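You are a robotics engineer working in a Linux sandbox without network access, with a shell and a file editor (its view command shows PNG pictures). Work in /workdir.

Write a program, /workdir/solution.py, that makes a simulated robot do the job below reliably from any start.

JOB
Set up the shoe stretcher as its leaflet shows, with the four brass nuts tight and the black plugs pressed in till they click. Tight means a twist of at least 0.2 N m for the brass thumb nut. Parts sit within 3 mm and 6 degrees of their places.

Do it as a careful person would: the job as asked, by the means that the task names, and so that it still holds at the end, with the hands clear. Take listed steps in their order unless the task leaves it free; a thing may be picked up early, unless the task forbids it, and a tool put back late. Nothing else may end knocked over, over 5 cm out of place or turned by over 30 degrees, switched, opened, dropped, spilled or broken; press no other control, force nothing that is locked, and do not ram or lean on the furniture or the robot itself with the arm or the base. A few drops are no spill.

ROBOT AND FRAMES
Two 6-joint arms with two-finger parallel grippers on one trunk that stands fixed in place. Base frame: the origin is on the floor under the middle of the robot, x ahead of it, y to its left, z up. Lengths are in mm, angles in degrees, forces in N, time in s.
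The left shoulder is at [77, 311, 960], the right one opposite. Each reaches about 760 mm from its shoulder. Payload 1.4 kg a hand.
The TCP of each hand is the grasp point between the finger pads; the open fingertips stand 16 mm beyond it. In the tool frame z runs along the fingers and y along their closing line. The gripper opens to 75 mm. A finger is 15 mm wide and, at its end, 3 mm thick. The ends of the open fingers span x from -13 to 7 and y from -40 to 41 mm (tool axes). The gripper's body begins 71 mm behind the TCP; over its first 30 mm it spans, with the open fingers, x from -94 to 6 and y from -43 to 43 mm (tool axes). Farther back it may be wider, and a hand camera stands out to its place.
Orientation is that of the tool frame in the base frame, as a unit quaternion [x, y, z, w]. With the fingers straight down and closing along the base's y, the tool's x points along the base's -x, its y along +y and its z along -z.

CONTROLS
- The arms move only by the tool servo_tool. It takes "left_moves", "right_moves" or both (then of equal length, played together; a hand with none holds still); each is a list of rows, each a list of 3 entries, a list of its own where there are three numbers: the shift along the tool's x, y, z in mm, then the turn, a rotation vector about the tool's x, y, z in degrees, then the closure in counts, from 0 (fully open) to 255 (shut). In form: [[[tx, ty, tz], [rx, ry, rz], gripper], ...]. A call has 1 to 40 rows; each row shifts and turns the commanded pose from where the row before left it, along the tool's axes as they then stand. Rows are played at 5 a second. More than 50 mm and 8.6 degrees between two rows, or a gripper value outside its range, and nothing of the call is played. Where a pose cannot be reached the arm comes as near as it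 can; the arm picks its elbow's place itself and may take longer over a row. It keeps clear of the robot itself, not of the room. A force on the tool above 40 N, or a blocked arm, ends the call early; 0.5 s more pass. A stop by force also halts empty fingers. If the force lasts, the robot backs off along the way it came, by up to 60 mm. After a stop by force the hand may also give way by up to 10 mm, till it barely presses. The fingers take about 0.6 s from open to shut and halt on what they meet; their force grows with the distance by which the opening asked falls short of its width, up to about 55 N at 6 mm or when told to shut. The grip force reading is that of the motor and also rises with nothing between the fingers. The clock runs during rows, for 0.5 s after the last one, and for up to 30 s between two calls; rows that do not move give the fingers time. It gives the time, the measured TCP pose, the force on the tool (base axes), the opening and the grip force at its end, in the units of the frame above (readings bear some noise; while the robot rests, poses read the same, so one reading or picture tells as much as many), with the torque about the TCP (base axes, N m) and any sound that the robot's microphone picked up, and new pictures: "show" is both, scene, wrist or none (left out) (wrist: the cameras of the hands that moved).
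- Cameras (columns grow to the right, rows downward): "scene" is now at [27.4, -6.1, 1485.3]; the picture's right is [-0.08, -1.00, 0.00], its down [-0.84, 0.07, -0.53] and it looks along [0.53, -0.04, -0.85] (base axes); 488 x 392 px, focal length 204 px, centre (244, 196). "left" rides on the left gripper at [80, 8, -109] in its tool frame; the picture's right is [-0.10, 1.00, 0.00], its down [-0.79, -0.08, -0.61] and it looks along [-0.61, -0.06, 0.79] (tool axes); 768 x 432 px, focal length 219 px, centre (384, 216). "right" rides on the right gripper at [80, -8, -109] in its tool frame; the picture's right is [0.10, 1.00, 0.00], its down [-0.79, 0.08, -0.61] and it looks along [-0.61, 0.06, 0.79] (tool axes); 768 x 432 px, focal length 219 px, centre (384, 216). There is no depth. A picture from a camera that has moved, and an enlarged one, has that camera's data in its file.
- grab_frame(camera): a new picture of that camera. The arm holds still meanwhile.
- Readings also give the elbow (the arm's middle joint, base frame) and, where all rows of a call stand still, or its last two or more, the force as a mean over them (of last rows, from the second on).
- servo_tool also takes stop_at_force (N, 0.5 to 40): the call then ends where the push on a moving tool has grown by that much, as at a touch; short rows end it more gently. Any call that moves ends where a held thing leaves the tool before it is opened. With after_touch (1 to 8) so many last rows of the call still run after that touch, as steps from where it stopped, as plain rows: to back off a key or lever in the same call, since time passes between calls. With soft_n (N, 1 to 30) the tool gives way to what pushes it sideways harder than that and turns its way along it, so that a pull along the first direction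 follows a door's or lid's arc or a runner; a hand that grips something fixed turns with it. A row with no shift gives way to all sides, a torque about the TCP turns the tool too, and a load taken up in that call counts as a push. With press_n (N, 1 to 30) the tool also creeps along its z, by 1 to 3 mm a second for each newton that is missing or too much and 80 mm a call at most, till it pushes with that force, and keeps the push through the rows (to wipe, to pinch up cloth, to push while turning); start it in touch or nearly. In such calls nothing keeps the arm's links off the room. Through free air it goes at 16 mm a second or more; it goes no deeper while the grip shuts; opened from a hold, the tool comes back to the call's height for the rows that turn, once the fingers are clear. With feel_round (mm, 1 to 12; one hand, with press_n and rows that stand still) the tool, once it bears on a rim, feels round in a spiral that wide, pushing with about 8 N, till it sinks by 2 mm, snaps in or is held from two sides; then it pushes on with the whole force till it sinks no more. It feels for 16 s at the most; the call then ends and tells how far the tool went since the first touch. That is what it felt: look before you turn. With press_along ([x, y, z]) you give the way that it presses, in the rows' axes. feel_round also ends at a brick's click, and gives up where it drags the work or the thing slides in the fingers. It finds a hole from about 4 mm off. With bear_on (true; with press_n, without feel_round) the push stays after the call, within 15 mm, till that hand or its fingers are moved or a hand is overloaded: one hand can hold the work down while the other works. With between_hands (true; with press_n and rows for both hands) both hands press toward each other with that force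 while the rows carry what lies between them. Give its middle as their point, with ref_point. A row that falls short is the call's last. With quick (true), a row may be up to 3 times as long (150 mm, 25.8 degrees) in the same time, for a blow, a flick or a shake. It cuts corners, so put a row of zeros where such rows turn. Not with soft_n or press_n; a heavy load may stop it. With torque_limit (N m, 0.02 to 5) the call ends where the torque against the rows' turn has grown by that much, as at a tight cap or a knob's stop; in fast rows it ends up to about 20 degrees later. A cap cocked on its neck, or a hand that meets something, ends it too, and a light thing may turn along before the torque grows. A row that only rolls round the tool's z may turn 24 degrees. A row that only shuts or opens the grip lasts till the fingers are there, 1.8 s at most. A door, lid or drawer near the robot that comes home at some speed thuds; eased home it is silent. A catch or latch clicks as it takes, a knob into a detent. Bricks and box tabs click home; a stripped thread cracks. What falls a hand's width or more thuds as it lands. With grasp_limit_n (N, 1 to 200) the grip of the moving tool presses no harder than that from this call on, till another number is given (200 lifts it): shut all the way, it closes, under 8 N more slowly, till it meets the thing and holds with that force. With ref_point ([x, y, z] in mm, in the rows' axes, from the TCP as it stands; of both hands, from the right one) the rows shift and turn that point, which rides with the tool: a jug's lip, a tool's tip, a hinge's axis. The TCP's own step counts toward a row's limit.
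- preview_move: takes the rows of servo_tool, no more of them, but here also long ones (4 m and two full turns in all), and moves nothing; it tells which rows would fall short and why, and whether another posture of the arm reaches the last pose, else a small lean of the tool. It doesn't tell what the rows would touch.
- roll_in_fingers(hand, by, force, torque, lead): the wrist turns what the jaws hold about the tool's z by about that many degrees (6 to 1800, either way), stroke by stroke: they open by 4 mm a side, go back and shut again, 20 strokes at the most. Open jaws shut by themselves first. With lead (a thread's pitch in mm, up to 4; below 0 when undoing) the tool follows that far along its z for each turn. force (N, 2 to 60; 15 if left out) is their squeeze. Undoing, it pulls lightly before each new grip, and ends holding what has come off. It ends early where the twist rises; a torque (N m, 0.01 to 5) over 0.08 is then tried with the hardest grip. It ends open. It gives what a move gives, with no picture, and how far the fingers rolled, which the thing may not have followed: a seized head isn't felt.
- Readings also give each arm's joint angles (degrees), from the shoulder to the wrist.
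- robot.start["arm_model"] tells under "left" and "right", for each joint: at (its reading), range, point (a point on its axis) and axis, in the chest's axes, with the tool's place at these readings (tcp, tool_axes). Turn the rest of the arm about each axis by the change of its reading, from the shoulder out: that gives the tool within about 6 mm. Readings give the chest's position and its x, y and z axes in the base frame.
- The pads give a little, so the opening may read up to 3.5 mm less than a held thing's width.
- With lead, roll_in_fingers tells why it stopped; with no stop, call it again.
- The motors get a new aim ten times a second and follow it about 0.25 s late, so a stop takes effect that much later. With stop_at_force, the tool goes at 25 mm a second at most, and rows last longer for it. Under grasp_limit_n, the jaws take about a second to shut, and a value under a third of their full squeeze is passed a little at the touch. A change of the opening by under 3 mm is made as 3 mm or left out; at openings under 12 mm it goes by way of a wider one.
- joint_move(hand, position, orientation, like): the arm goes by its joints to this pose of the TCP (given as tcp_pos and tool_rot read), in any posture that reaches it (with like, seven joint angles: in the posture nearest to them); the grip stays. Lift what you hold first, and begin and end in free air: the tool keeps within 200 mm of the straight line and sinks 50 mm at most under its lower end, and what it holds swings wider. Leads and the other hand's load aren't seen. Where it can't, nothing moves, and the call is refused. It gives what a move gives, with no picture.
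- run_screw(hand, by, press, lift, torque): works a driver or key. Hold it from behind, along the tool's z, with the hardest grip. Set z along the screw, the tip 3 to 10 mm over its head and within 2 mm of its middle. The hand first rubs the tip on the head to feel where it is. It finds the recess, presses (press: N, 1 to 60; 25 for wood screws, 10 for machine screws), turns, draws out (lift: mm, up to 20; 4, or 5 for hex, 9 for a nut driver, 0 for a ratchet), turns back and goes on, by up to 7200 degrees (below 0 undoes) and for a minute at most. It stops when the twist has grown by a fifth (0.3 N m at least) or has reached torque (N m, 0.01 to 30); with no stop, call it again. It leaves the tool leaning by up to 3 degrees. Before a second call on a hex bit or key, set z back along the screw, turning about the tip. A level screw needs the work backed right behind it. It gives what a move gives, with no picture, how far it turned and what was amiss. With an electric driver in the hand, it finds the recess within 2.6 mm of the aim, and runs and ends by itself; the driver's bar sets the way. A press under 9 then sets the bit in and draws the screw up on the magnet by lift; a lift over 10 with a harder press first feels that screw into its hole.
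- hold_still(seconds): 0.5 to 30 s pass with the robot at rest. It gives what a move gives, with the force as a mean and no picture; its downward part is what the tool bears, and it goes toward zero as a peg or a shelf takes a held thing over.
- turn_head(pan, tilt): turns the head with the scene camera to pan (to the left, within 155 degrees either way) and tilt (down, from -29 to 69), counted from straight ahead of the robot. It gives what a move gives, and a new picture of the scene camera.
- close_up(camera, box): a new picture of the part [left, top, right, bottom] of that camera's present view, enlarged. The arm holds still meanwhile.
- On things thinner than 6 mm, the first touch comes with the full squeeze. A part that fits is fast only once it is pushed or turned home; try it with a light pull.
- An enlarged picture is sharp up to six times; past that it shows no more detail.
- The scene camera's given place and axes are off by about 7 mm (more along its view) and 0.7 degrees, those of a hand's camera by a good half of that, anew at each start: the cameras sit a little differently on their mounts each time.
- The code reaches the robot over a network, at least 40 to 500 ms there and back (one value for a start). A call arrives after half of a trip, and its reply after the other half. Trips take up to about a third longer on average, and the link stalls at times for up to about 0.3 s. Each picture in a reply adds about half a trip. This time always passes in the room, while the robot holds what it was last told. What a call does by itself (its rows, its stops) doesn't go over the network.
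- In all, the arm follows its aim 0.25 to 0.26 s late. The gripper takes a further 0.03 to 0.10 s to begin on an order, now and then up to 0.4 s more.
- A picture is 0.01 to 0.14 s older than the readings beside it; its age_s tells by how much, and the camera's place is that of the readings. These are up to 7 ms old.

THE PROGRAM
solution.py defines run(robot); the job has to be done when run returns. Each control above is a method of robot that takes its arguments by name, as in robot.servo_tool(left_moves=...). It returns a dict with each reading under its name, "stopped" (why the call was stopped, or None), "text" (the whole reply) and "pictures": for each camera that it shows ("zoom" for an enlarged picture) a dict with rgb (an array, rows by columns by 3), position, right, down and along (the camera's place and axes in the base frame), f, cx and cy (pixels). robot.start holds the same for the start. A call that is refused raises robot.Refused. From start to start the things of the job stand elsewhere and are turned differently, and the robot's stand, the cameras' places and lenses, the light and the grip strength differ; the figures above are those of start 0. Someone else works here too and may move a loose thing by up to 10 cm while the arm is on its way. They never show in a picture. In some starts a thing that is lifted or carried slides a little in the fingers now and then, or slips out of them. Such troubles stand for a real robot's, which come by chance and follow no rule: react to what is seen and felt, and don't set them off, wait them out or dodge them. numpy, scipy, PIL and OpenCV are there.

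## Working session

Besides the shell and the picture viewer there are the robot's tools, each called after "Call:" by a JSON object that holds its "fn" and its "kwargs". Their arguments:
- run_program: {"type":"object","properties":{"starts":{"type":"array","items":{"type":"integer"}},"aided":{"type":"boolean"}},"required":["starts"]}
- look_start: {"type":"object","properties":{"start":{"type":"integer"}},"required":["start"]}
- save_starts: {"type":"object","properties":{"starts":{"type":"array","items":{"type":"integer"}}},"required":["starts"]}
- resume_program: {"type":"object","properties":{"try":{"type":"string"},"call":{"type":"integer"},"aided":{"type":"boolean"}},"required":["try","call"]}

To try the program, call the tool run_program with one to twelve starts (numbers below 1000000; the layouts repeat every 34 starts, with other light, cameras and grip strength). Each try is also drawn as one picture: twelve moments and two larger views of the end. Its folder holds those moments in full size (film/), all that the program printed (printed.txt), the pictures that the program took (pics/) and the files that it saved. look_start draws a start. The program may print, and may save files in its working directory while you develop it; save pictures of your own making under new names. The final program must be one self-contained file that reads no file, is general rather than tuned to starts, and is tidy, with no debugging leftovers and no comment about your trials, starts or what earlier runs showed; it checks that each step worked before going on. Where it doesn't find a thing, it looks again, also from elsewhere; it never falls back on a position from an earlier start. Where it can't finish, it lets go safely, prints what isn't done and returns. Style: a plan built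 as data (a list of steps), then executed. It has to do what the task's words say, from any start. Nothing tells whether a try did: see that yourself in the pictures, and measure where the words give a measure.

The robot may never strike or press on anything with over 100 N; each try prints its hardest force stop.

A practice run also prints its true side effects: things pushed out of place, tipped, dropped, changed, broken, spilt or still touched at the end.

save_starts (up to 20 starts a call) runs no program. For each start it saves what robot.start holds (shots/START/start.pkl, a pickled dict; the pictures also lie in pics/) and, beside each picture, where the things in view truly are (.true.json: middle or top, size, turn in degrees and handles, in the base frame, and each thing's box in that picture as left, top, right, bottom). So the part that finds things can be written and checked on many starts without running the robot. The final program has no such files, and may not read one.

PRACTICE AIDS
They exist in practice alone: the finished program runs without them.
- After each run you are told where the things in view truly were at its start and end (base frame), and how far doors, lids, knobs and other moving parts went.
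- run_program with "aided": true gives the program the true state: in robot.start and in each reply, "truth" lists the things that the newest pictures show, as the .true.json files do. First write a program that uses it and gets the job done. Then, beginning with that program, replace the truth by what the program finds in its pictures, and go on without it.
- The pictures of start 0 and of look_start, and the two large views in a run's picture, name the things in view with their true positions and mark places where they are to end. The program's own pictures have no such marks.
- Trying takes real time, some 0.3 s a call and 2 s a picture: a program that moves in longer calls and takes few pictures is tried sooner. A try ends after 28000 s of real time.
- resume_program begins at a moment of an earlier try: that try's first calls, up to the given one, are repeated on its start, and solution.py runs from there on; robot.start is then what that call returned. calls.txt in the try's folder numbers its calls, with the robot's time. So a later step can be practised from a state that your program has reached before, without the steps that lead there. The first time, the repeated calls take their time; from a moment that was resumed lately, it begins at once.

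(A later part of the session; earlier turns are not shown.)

```bash
cd /workdir && ls && wc -l src/* && cat solution.py
```

```text
build.py
dev
mont.py
pics
runs
shots
solution.py
src
start0
v
   153 src/a_geometry.py
   129 src/b_shapes.py
   144 src/c_vision.py
   327 src/d_arm.py
   184 src/e_search.py
   188 src/f_room.py
   322 src/g_plans.py
   242 src/h_job.py
   454 src/i_hands.py
    89 src/z_plan.py
  2232 total
import sys; sys.path.insert(0,"/workdir/dev")
from lab import *
def run(robot):
    go(robot)
```

```bash
cd /workdir && cat src/z_plan.py src/i_hands.py
```

```text
# ---------------------------------------------------------------- the job

Step = namedtuple("Step", "title action arguments")
BOTH = (("left", 1), ("right", -1))


def both(action, kind, x, y, z, title):
    """The same step for the left and the right stretcher."""
    return [Step(f"{title} ({side} stretcher)", action, (kind.format(side), shift(x, sign * y, z))) for side, sign in BOTH]


def in_turn(*lists):
    return [step for steps in zip(*lists) for step in steps]


BLOCKS = [*both("slide_on", "instep block", INSTEP_POST, STRETCHER, 26, "fit the instep block"),
          *both("slide_on", "heel block", HEEL_POST, STRETCHER, 12, "fit the heel block")]
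PLAN = [
    Step("find the plate and the parts", "survey", ()),
    *(Step(f"calibrate the {side} hand", "calibrate", (side,)) for side, _ in BOTH),
    Step("look for hidden parts", "scan_front", ()),
    *both("slide_on", "heel riser", HEEL_POST, STRETCHER, 0, "fit the heel riser"),
    *both("slide_on", "wedge", INSTEP_POST, STRETCHER, 0, "fit the spreader wedge"),
    *both("slide_on", "{} inner toe", *INNER_PIN, 0, "fit the inner toe half"),
    *both("slide_on", "{} outer toe", *OUTER_PIN, 0, "fit the outer toe half"),
    *(step for half, x, y in (("inner", 64.2, 39.7), ("outer", 56.3, 95)) for step in in_turn(
        both("plug_in", "plug", x, y, 26, f"stand a plug in the {half} toe half"),
        both("press_home", "plug", x, y, 26, f"press the {half} plug till it clicks"))),
    Step("move the nuts that the blocks would shut in", "make_room", ("nut", [step.arguments for step in BLOCKS])),
    *BLOCKS,
    *(step for post, x in (("instep", INSTEP_POST), ("heel", HEEL_POST)) for step in in_turn(
        both("slide_on", "nut", x, STRETCHER, 53.5, f"slip a nut over the {post} post"),
        both("tighten", "nut", x, STRETCHER, 46, f"tighten the {post} nut"))),
]


class Job(Hands):
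    """Carries out steps, and gets the hands free again when one goes wrong."""

    ATTEMPTS = 12

    def do(self, step):
        for _ in range(self.ATTEMPTS):
            try:
                self.aim = None
                getattr(self, step.action)(*step.arguments)
                return True
            except (Trouble, self.link.robot.Refused) as trouble:
                print(f"{step.title}: {trouble}")
                note("TROUBLE", step.title, trouble)
                self.recover()
        return False

    def recover(self):
        """Notes the pose that has failed, lays down what is held and opens the fingers."""
        for _ in range(3):
            hold = self.hold
            if hold and hold.arm.gap < .5 * hold.width:
                hold.part.pose, self.hold, self.aim = hold.pose(), None, None
                self.room.lose(hold.part)
            if self.aim:
                (arm, tool), self.aim = self.aim, None
                arm.shunned.append(tool)
            if self.hold:
                try:
                    self.set_down()
                    self.aim = None
                except (Trouble, self.link.robot.Refused) as trouble:
                    print(f"laying down the {hold.part.kind}: {trouble}")
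        for arm in self.arms:
            if arm.grip == 255 and not self.hold:
                arm.set_grip(arm.gap + 12)

    def withdraw(self):
        for arm in self.arms:
            try:
                self.park(arm)
            except (Trouble, self.link.robot.Refused) as trouble:
                print(f"parking the {arm.name} arm: {trouble}")


def run(robot):
    job, steps = Job(robot), list(PLAN)
    while steps and job.do(steps[0]):
        steps.pop(0)
    job.withdraw()
    print("Not done: " + "; ".join(step.title for step in steps) if steps else "The shoe stretcher is set up.")


# ---------------------------------------------------------------- handling

DOWN = np.array([0, 0, -1.])
# Readings of the twist on a nut (N m), which include up to 0.2 of the joints' friction: the aim, and the least.
FIRM, TIGHT = .58, .46
# The cost of a grasp above which it pays to move other parts out of its way.
AWKWARD = 19.


class Hold:
    """A part in a hand; grasp is the tool's pose in the part's frame."""

    def __init__(self, arm, part, grasp):
        self.arm, self.part, self.grasp, self.width = arm, part, grasp, arm.gap + 1
        self.taken = resting(part.kind, 0, 0, 0) @ grasp

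    def pose(self):
        return self.arm.tool() @ inv(self.grasp)

    def laying_grasp(self):
        """The grasp to lay the part down with: the hand leans as when it took it, if the part will then settle flat."""
        pose = self.taken @ inv(self.grasp)
        if lean(pose @ inv(RESTING[self.part.kind])) > (10 if self.part.kind == "plug" else 25):
            return self.grasp
        sunk = max(TABLE - at(pose, self.part.shape.points)[:, 2].min(), 0)
        return inv(resting(self.part.kind, *spot(self.part.kind, pose))) @ shift(z=sunk) @ self.taken


class Hands(Eyes):
    """Picks parts up, sets them down and fits them; aim is the arm and tool pose being worked toward."""

    hold = aim = None

    def move(self, arm, tool, step=8., rest=2):
        stopped = arm.line(shift(*-arm.bias) @ tool, step, rest=rest)
        if stopped:
            raise Trouble(stopped)

    def sink(self, arm, tool, height, tolerance):
        """Comes straight down to a pose from this height, again until the miss (along, across the fingers, up) is small."""
        across = turn("z", heading(tool @ turn("z", 90)) - 90)[:3, :3]
        for tries in range(8):
            if tries or arm.tool()[2, 3] < tool[2, 3] + height - 6:
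                self.move(arm, shift(z=height) @ tool, 12, 1)
            self.move(arm, tool, 6, 3)
            miss = arm.tool()[:3, 3] - tool[:3, 3]
            note("sink", miss @ across, arm.bias)
            if 0 < miss[2] < 3.5 and arm.force[2] > 10:
                miss[2] = 0
            arm.correct(miss)
            if (np.abs(miss @ across) < np.multiply(tolerance, 1 + tries / 10)).all():
                return
        raise Trouble("the hand did not get to its place")

    def best_tool(self, arm, part, pose, grasp, width, seated=False):
        return [x[0, 0] for x in best_spin(arm, self.room.relief(part), part.kind, pose[None], grasp[None], width, seated)]

    def choose(self, kind, seat):
        """The loose part of this kind that is easiest to bring to the seat."""
        if self.room.lost or not self.room.loose(kind):
            self.search(kind)
        parts = self.room.loose(kind)
        if len(parts) == 1:
            return parts[0]
        return min(parts, key=lambda part: Route(self.room, self.room.relief(part), part, seat).cost
                   + np.linalg.norm(part.middle() - seat[:3, 3]) / 200)

    def approach(self, part, goal):
        """Brings a hand over the part and looks at it there; gives the route that it is to take, or a drag."""
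        looked = None
        for looks in range(9):
            reluctance = [0 if looked in (None, arm) else 2.5 * looks for arm in self.arms]
            move = best_move(self.room, self.room.relief(part), part, goal, reluctance)
            note("route", part.kind, move.arm.name, move.cost, getattr(move, "way", None), getattr(move, "firm", None))
            if move.cost > AWKWARD and goal.ndim == 2 and looks < 5 and self.clear_round(part, goal, move.cost):
                looked = None
            elif not np.isfinite(move.cost):
                if not self.find_again(part) and looks:
                    raise Trouble(f"no way to grip the {part.kind} was found")
            elif looked is move.arm:
                self.aim = move.arm, move.tool
                return move
            else:
                looked = move.arm if self.inspect(part, move) else None
        raise Trouble(f"no hand settled on the {part.kind}")

    def inspect(self, part, move):
        """Looks at a part with the hand that is to take it; tells whether that has settled where it lies."""
        arm, tool = self.aim = move.arm, move.tool
        arm.set_grip(max(move.gap, 25))
        heights = np.arange(HOVER + 90 * ramp(-tool[2, 0], .3, .82), 19, -10)
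        back = unit((arm.shoulder() - part.middle()) * (1, 1, 0)) * 30 * ramp(arm.calibration.joints(tool)[2], 65, 35)
        q = arm.calibration.joints(shift(*back[:2], heights) @ tool)
        self.travel(arm, q[(hand_room(arm, self.room.relief(), q, arm.gap, NOTHING) > 0).argmax()], rest=3)
        if not self.see_loose(arm, part):
            return not self.find_again(part)
        if part.ambiguous:
            self.find_again(part)
            part.ambiguous = False
            return False
        return True

    def clear_round(self, part, seat, cost):
        """Moves one of the loose parts that keep the hands from a part; tells whether there was one."""
        others = in_the_way(self.room, part, seat, cost)
        note("in the way", [other.kind for other in others])
        if others:
            other = min(others, key=lambda other: grip_costs(self.room, self.room.relief(other), other).min())
            self.move_aside(other, [zone(part.middle(), 190)])
        return bool(others)

    def move_aside(self, part, more):
        """Lays a loose part in a place that leaves room for these things (shape, pose)."""
        stops = self.room.stops(self.room.relief(part, more=more), part.kind)
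        for _ in range(6 if len(stops) else 0):
            move = self.approach(part, stops)
            if isinstance(move, Route):
                self.pick(part, move)
                return self.set_down(move.stops, move.rest)
            self.drag(part, move)
        raise Trouble(f"the {part.kind} could not be moved aside")

    def drag(self, part, drag):
        arm, tool = drag.arm, drag.tool
        arm.set_grip(0, rest=5)
        self.travel(arm, arm.calibration.joints(shift(z=25) @ tool), rest=1)
        self.sink(arm, shift(z=7) @ tool, 18, (1.6, 1.6, 2.5))
        self.move(arm, shift(z=-2) @ tool, 4)
        start = arm.tool()
        note("drag from", start[:3, 3] - tool[:3, 3], arm.force)
        steps = np.linspace(0, 1, int(np.linalg.norm(drag.way) / 4))[:, None]
        path = arm.calibration.joints(shift(*(steps * drag.way).T) @ start)
        points = at(start, (0, 0, 16)) + steps * drag.way
        stopped = arm.send(arm.lead(path) + [arm.yielding(q, point, 3.5 * DOWN + 1.5 * unit(drag.way)) for q, point in zip(path, points)])
        note("dragged", stopped, arm.tool()[:3, 3] - start[:3, 3], arm.force)
        part.pose, part.ambiguous = shift(*(arm.tool() - start)[:2, 3]) @ part.pose, part.kind == "plug"
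        self.move(arm, shift(z=30) @ arm.tool(), 6)

    def pick(self, part, route):
        arm, tool, gap, small = route.arm, route.tool, route.gap, part.kind in ("plug", "nut")
        depth = at(part.pose, part.shape.points)[:, 2].max() - at(tool, (0, 0, 16))[2] + 9
        if abs(arm.gap - gap) > 1.5:
            arm.set_grip(gap)
        self.travel(arm, arm.calibration.joints(shift(z=max(HOVER, depth + 15)) @ tool), rest=1)
        self.sink(arm, shift(z=depth) @ tool, 18, (3, (gap - route.width) / 4, 3))
        self.sink(arm, tool, depth, (1.8, 1.3, 1.5) if small else (4, 3, 2))
        grasp = route.grasp @ twist(untwist(inv(tool) @ arm.tool()) * (1, 0, 1, 0, 1, 0))
        if small:
            arm.set_grip(0, rest=10, grasp_limit_n=6)
            note("touched", arm.gap)
        arm.set_grip(0, rest=6, grasp_limit_n=200)
        note("gripped", arm.gap, route.width)
        if arm.gap < route.width * .6 - 2:
            self.let_go(arm, gap)
            raise Trouble(f"the {part.kind} was missed")
        self.hold, part.tip = Hold(arm, part, grasp), np.eye(4)
        self.move(arm, shift(z=25) @ arm.tool(), rest=3)

    def fetch(self, part, seat):
        """Gets a part into a hand so that it can be fitted; gives the seat as turned for that hand, and the opening there."""
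        for _ in range(8):
            route = self.approach(part, seat)
            if isinstance(route, Drag):
                self.drag(part, route)
                continue
            self.pick(part, route)
            hold = self.hold
            seen = self.see_held(hold.arm, part, hold.grasp)
            if seen is not None:
                hold.grasp = seen
                cost, tool, gap = self.best_tool(hold.arm, part, seat, seen, hold.width, True)
                note("fit cost", cost)
                if route.firm and cost < route.rest.min(initial=np.inf) + 3:
                    return shift(*seat[:3, 3]) @ turn("z", heading(tool @ inv(seen))), gap
            self.set_down(route.stops, route.rest)
        raise Trouble(f"the {part.kind} could not be held the right way")

    def make_room(self, kind, coming):
        """Moves the loose parts of a kind that the coming ones (kind, seat) would shut in."""
        if self.room.lost:
            self.search(kind)
        more = [(SHAPES[other], seat) for other, seat in coming]
        for part in self.room.loose(kind):
            now, later = (grip_costs(self.room, self.room.relief(part, more=things), part).min() for things in ((), more))
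            if later > now + 3:
                self.move_aside(part, more)

    def carry(self, pose):
        hold = self.hold
        q = hold.arm.calibration.joints(pose @ hold.grasp)
        self.travel(hold.arm, q, at(inv(hold.grasp), SURFACES[hold.part.kind]), hold.part, rest=3)

    def let_go(self, arm, gap):
        arm.set_grip(gap)
        self.hold = None
        self.move(arm, shift(z=HOVER) @ arm.tool(), 6)

    def set_down(self, stops=(), rest=0.):
        """Lays the held part on the table, at the stop from which the rest of its way is cheapest."""
        arm, part, relief = self.hold.arm, self.hold.part, self.room.relief(self.hold.part)
        if not len(stops):
            stops, rest = self.room.stops(relief, part.kind), 0.
        grasp = self.hold.laying_grasp()
        cost, tools, gaps = (x[:, 0] for x in best_spin(arm, relief, part.kind, shift(z=3) @ stops, grasp[None], self.hold.width))
        k = (cost + rest + np.linalg.norm(tools[:, :2, 3] - arm.tool()[:2, 3], axis=1) / 1000).argmin()
        note("set down", cost[k], (cost + rest)[k], np.array(spot(part.kind, stops[k])))
        if not np.isfinite(cost[k]):
            raise Trouble(f"there is no place to lay the {part.kind}")
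        self.aim = arm, tools[k]
        self.carry(shift(z=HOVER) @ tools[k] @ inv(self.hold.grasp))
        self.move(arm, shift(z=-5) @ tools[k], 5)
        note("laid", untwist(inv(tools[k]) @ arm.tool()), arm.force)
        part.pose = resting(part.kind, *spot(part.kind, arm.tool() @ inv(grasp)))
        self.let_go(arm, gaps[k])

    def push(self, arm, point, forces, rest=3):
        """Exerts these forces in turn at a point of the hand, from where it stands."""
        stopped = arm.send([arm.q + arm.yielding(arm.q, point, force) for force in forces], rest=rest)
        if stopped and "blocked" not in stopped:
            raise Trouble(stopped)

    def shake(self, pose, strength):
        """Bears down on the held part while rocking it sideways and about its upright axis."""
        arm, place = self.hold.arm, self.hold.pose()[:3, 3]
        phase = np.linspace(0, 4 * np.pi, 33)[1:]
        sideways = (3.5 + strength) * np.sin(phase)[:, None] * np.where(phase[:, None] <= 2 * np.pi, (1, 0, 0), (0, 1, 0))
        poses = shift(*place) @ turn("z", (1 + .8 * strength) * np.sin(1.5 * phase)) @ frame(pose[:3, :3], (0, 0, 0))
        path = arm.calibration.joints(poses @ self.hold.grasp)
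        leads = [arm.yielding(q, place, force + (3 + strength) * DOWN) for q, force in zip(path, sideways)]
        stopped = arm.send(arm.lead(path) + leads, rest=1)
        if stopped:
            raise Trouble(stopped)

    def look_again(self):
        """Measures anew where the hand is and how the part lies in it."""
        hold = self.hold
        self.see_plate(hold.arm, hold.arm.look())
        seen = self.see_held(hold.arm, hold.part, hold.grasp)
        if seen is None:
            raise Trouble(f"the {hold.part.kind} is not seen in the hand")
        hold.grasp = seen

    def thread_on(self, seat):
        """Lowers the held part until it has caught its first pin or hole."""
        hold, arm, top, hunt = self.hold, self.hold.arm, catches(self.hold.part.kind, seat)[0], Hunt()
        self.aim = arm, seat @ hold.grasp
        self.carry(shift(z=top + 20) @ seat)
        for tries in range(30):
            aim = shift(*hunt.aim()) @ seat
            if tries % 5 == 0:
                self.look_again()
                if not np.isfinite(assess(arm, self.room.relief(hold.part), (shift(z=8) @ seat @ hold.grasp)[None], hold.width - 4, top + 8)[0][0]):
                    raise Trouble(f"the {hold.part.kind} has turned in the fingers")
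                self.move(arm, shift(z=top + 16) @ aim @ hold.grasp, 12, 1)
            self.move(arm, shift(z=top - 5.5) @ aim @ hold.grasp, 5)
            miss = hold.pose()[:3, 3] - aim[:3, 3]
            note("peck", miss - (0, 0, top), hunt.aim(), arm.bias, untwist(inv(aim) @ hold.pose())[3:], arm.force)
            if miss[2] < top - 2.6 - ramp(np.linalg.norm(miss[:2]), 1.5, 3.5):
                return
            hunt.missed(miss[:2] + hunt.aim())
            arm.correct(miss * (1, 1, 0))
            self.move(arm, shift(*hunt.aim(), top + 16) @ seat @ hold.grasp, 12, 3 if tries % 5 == 4 else 1)
        raise Trouble(f"the {hold.part.kind} did not catch")

    def work_down(self, seat, pitched):
        """Slides a part that has caught down its pins, shaking it where it sticks; gives the height left, if it is on them."""
        def height():
            return hold.pose()[2, 3] - seat[2, 3]

        hold, stuck = self.hold, 0
        while height() > 2.6 and stuck < 4:
            before = height()
            level = max([level for level in catches(hold.part.kind, seat) if level < before + 2.2] + [3])
            pose = pitched if level > 3 else seat
            if stuck:
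                self.shake(pose, stuck)
            else:
                self.move(hold.arm, shift(z=level - 5.5) @ pose @ hold.grasp, 5)
            note("down", stuck, level, untwist(inv(seat) @ hold.pose()), hold.arm.force)
            if np.linalg.norm((hold.pose() - seat)[:2, 3]) > 5.5:
                return np.inf
            stuck = 0 if height() < level - 2.2 or height() < before - 2.5 and stuck else stuck + 1
        return height()

    def slide_on(self, kind, seat):
        """Fits a part over its pins."""
        part = self.choose(kind, seat)
        seat, gap = self.fetch(part, seat)
        arm, pitched = self.hold.arm, seat @ turn("y", -3.5 * ("toe" in kind))
        for _ in range(4):
            self.thread_on(pitched)
            if self.work_down(seat, pitched) < 4:
                part.pose, part.fitted, grasp = seat, True, self.hold.grasp
                self.let_go(arm, gap)
                height = self.see_fitted(arm, part)
                if height < 4:
                    return
                part.pose, part.fitted = shift(z=height) @ seat, False
                self.travel(arm, arm.calibration.joints(shift(z=HOVER) @ part.pose @ grasp))
                self.sink(arm, part.pose @ grasp, HOVER, (3, 2, 2))
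                arm.set_grip(0, rest=6)
                self.hold = Hold(arm, part, grasp)
            self.move(arm, shift(z=catches(kind, seat)[0] + 20 + (seat - self.hold.pose())[2, 3]) @ arm.tool())
        raise Trouble(f"the {kind} sticks on its pins")

    def touch_pose(self, point, without=None):
        """The arm and the tool's pose that best set the shut fingertips on a point."""
        tools, relief, choices = tips_on(point, range(-15, 50, 5)), self.room.relief(without), []
        for arm in self.arms:
            for cost, tool, q in zip(assess(arm, relief, tools, 0.)[0], tools, arm.calibration.joints(tools)):
                if np.isfinite(cost):
                    choices.append((cost + 3 * np.linalg.norm(arm.yielding(q, point, DOWN)[3:]), arm, tool))
        if not choices:
            raise Trouble("no hand can get there")
        return min(choices, key=lambda choice: choice[0])[1:]

    def plug_in(self, kind, seat):
        """Stands a plug in its hole."""
        part = self.choose(kind, seat)
        seat, gap = self.fetch(part, seat)
        arm = self.hold.arm
        self.link.heard.clear()
        self.thread_on(seat)
        self.move(arm, shift(z=-1) @ seat @ self.hold.grasp, 5)
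        note("in", untwist(inv(seat) @ self.hold.pose()), arm.force)
        part.pose, part.fitted = shift(z=2) @ seat, True
        self.let_go(arm, gap)
        self.see_fitted(arm, part)

    def clicked(self):
        return any("snap" in sound or "click" in sound for sound in self.link.heard)

    def press_home(self, kind, seat):
        """Presses a plug that stands in its hole until it clicks."""
        part = self.room.fitted(kind, seat)
        if self.clicked():
            return
        arm, tool = self.aim = self.touch_pose(at(part.pose, (0, 0, 13)), part)
        self.travel(arm, arm.calibration.joints(shift(z=30) @ tool), rest=3)
        self.see_plate(arm, arm.look())
        fit = track(self.close_look(arm, part, 10), part.shape, inv(arm.camera()) @ part.pose, spread(1.5, 1.5, .7, 1, 1, .01),
                    self.cover(arm, part)[:1], (4, 2.5, 1.5, 1))
        off = (arm.camera() @ fit.pose)[:3, 3] - part.pose[:3, 3]
        note("standing", fit.share, off)
        tool, top = shift(*off[:2]) @ tool, at(part.pose, (0, 0, 13))
        arm.set_grip(0, rest=5)
        self.sink(arm, shift(z=4) @ tool, 14, (1.8, 1.3, 2.5))
        self.move(arm, shift(z=-2) @ tool, 4)
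        for force in (8, 13, 17, 20, 23, 26):
            self.push(arm, top, np.outer((force - 3, force), DOWN))
            note("push", force, arm.tool()[:3, 3] - tool[:3, 3], arm.force)
            if self.clicked():
                break
        self.push(arm, top, np.outer((.6, .3, 0), max(arm.force[2], 0) * DOWN), 0)
        self.move(arm, shift(z=30) @ tool)
        if not self.clicked():
            raise Trouble("the plug did not click")
        part.pose = shift(z=-2) @ part.pose

    def longest_stroke(self, part, seat):
        """The arm and the tool's poses for the longest clockwise turn of a nut."""
        relief, choices = self.room.relief(part), []
        for arm in self.arms:
            yaws = np.degrees(np.arctan2(*(seat[:3, 3] - arm.shoulder())[1::-1])) + np.arange(120, -121, -7.5)
            for tilt in (0, 8, 14, 20, 26, 32, 38):
                hand = hand_pose(0, tilt)
                grasp = shift(-at(hand, BITE)[0], 0, 5.5 - at(hand, [(-5, 0, 16), (6.5, 0, 16)])[:, 2].min()) @ hand
                tools = seat @ turn("z", yaws) @ grasp
                cost = assess(arm, relief, tools, 27., 30)[0]
                for run, in ndimage.find_objects(ndimage.label(cost < 2)[0]):
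                    choices.append((len(cost[run]) - tilt / 4 - cost[run].sum() / 2, arm, tools[run]))
        _, arm, tools = max(choices, key=lambda choice: choice[0], default=(0, None, ()))
        if len(tools) < 7:
            raise Trouble("no hand can turn the nut")
        return arm, tools

    def turn_along(self, arm, tools, press=0., **options):
        path = arm.calibration.joints(shift(*-arm.bias) @ tools)
        return arm.send(arm.lead(path) + arm.yielding(path, tools[0, :3, 3], press * DOWN), **options)

    def grip_nut(self, arm, force):
        arm.set_grip(0, rest=6, grasp_limit_n=force)
        if not 22 < arm.gap < 29:
            raise Trouble("the nut is not between the fingers")

    def run_down(self, arm, tools):
        """One stroke on a nut, and the way back; tells whether the nut has met resistance."""
        self.grip_nut(arm, 35)
        stopped = self.turn_along(arm, tools[1:], 2., torque_limit=.25)
        resists = arm.torque[2] > .35 or bool(stopped)
        note("stroke", stopped, arm.torque[2], arm.gap)
        arm.set_grip(38, rest=3)
        reached = np.abs(wrap(heading(tools) - heading(arm.tool()))).argmin()
        stopped = self.turn_along(arm, tools[reached::-1])
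        if stopped:
            raise Trouble(stopped)
        note("back", arm.tool()[:3, 3] - tools[0, :3, 3], arm.bias)
        arm.correct(arm.tool()[:3, 3] - tools[0, :3, 3])
        return resists

    def wind_up(self, arm, tools):
        """Turns a nut on in small steps with the hardest grip; gives the highest twist that the motors read."""
        self.grip_nut(arm, 200)
        most = 0
        for tool in [tool @ twist(untwist(inv(tool) @ following) * part)
                     for tool, following in zip(tools[:6], tools[1:]) for part in (.5, 1)]:
            if self.turn_along(arm, tool[None]):
                raise Trouble("the arm stopped while tightening")
            most = max(most, arm.torque[2])
            note("wind", arm.torque[2])
            if most > FIRM:
                break
        arm.set_grip(38, rest=3)
        return most

    def tighten(self, kind, seat):
        """Screws a nut down its post until it is tight."""
        part = self.room.fitted(kind, seat)
        arm, tools = self.longest_stroke(part, seat)
        self.aim = arm, tools[0]
        note("strokes", arm.name, len(tools), lean(tools[0]))
        arm.set_grip(40)
        self.travel(arm, arm.calibration.joints(shift(z=30) @ tools[0]), rest=3)
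        self.see_plate(arm, arm.look())
        self.sink(arm, tools[0], 30, (2.5, 2.5, 2))
        for _ in range(int(4000 / (7.5 * len(tools))) + 2):
            if self.run_down(arm, tools):
                most = self.wind_up(arm, tools)
                if most > TIGHT:
                    break
                self.turn_along(arm, tools[6::-1])
        else:
            raise Trouble("the nut does not get tight")
        self.let_go(arm, 40)
        part.pose = seat
        if self.see_fitted(arm, part) > 4:
            raise Trouble("the nut is tight but not down")


class Hunt:
    """Where a pin or hole may be, given the places where a part has missed it."""

    PLACES = np.stack(np.meshgrid(*[np.arange(-5, 5.1, .5)] * 2, indexing="ij"), -1)

    def __init__(self):
        self.chance = (1 + (self.PLACES ** 2).sum(-1) / 3) ** -2.5

    def missed(self, place):
        self.chance *= 1 - .8 * ramp(np.linalg.norm(self.PLACES - place, axis=-1), 1.8, .6)

    def aim(self):
        return self.PLACES.reshape(-1, 2)[ndimage.gaussian_filter(self.chance, 2).argmax()]
```

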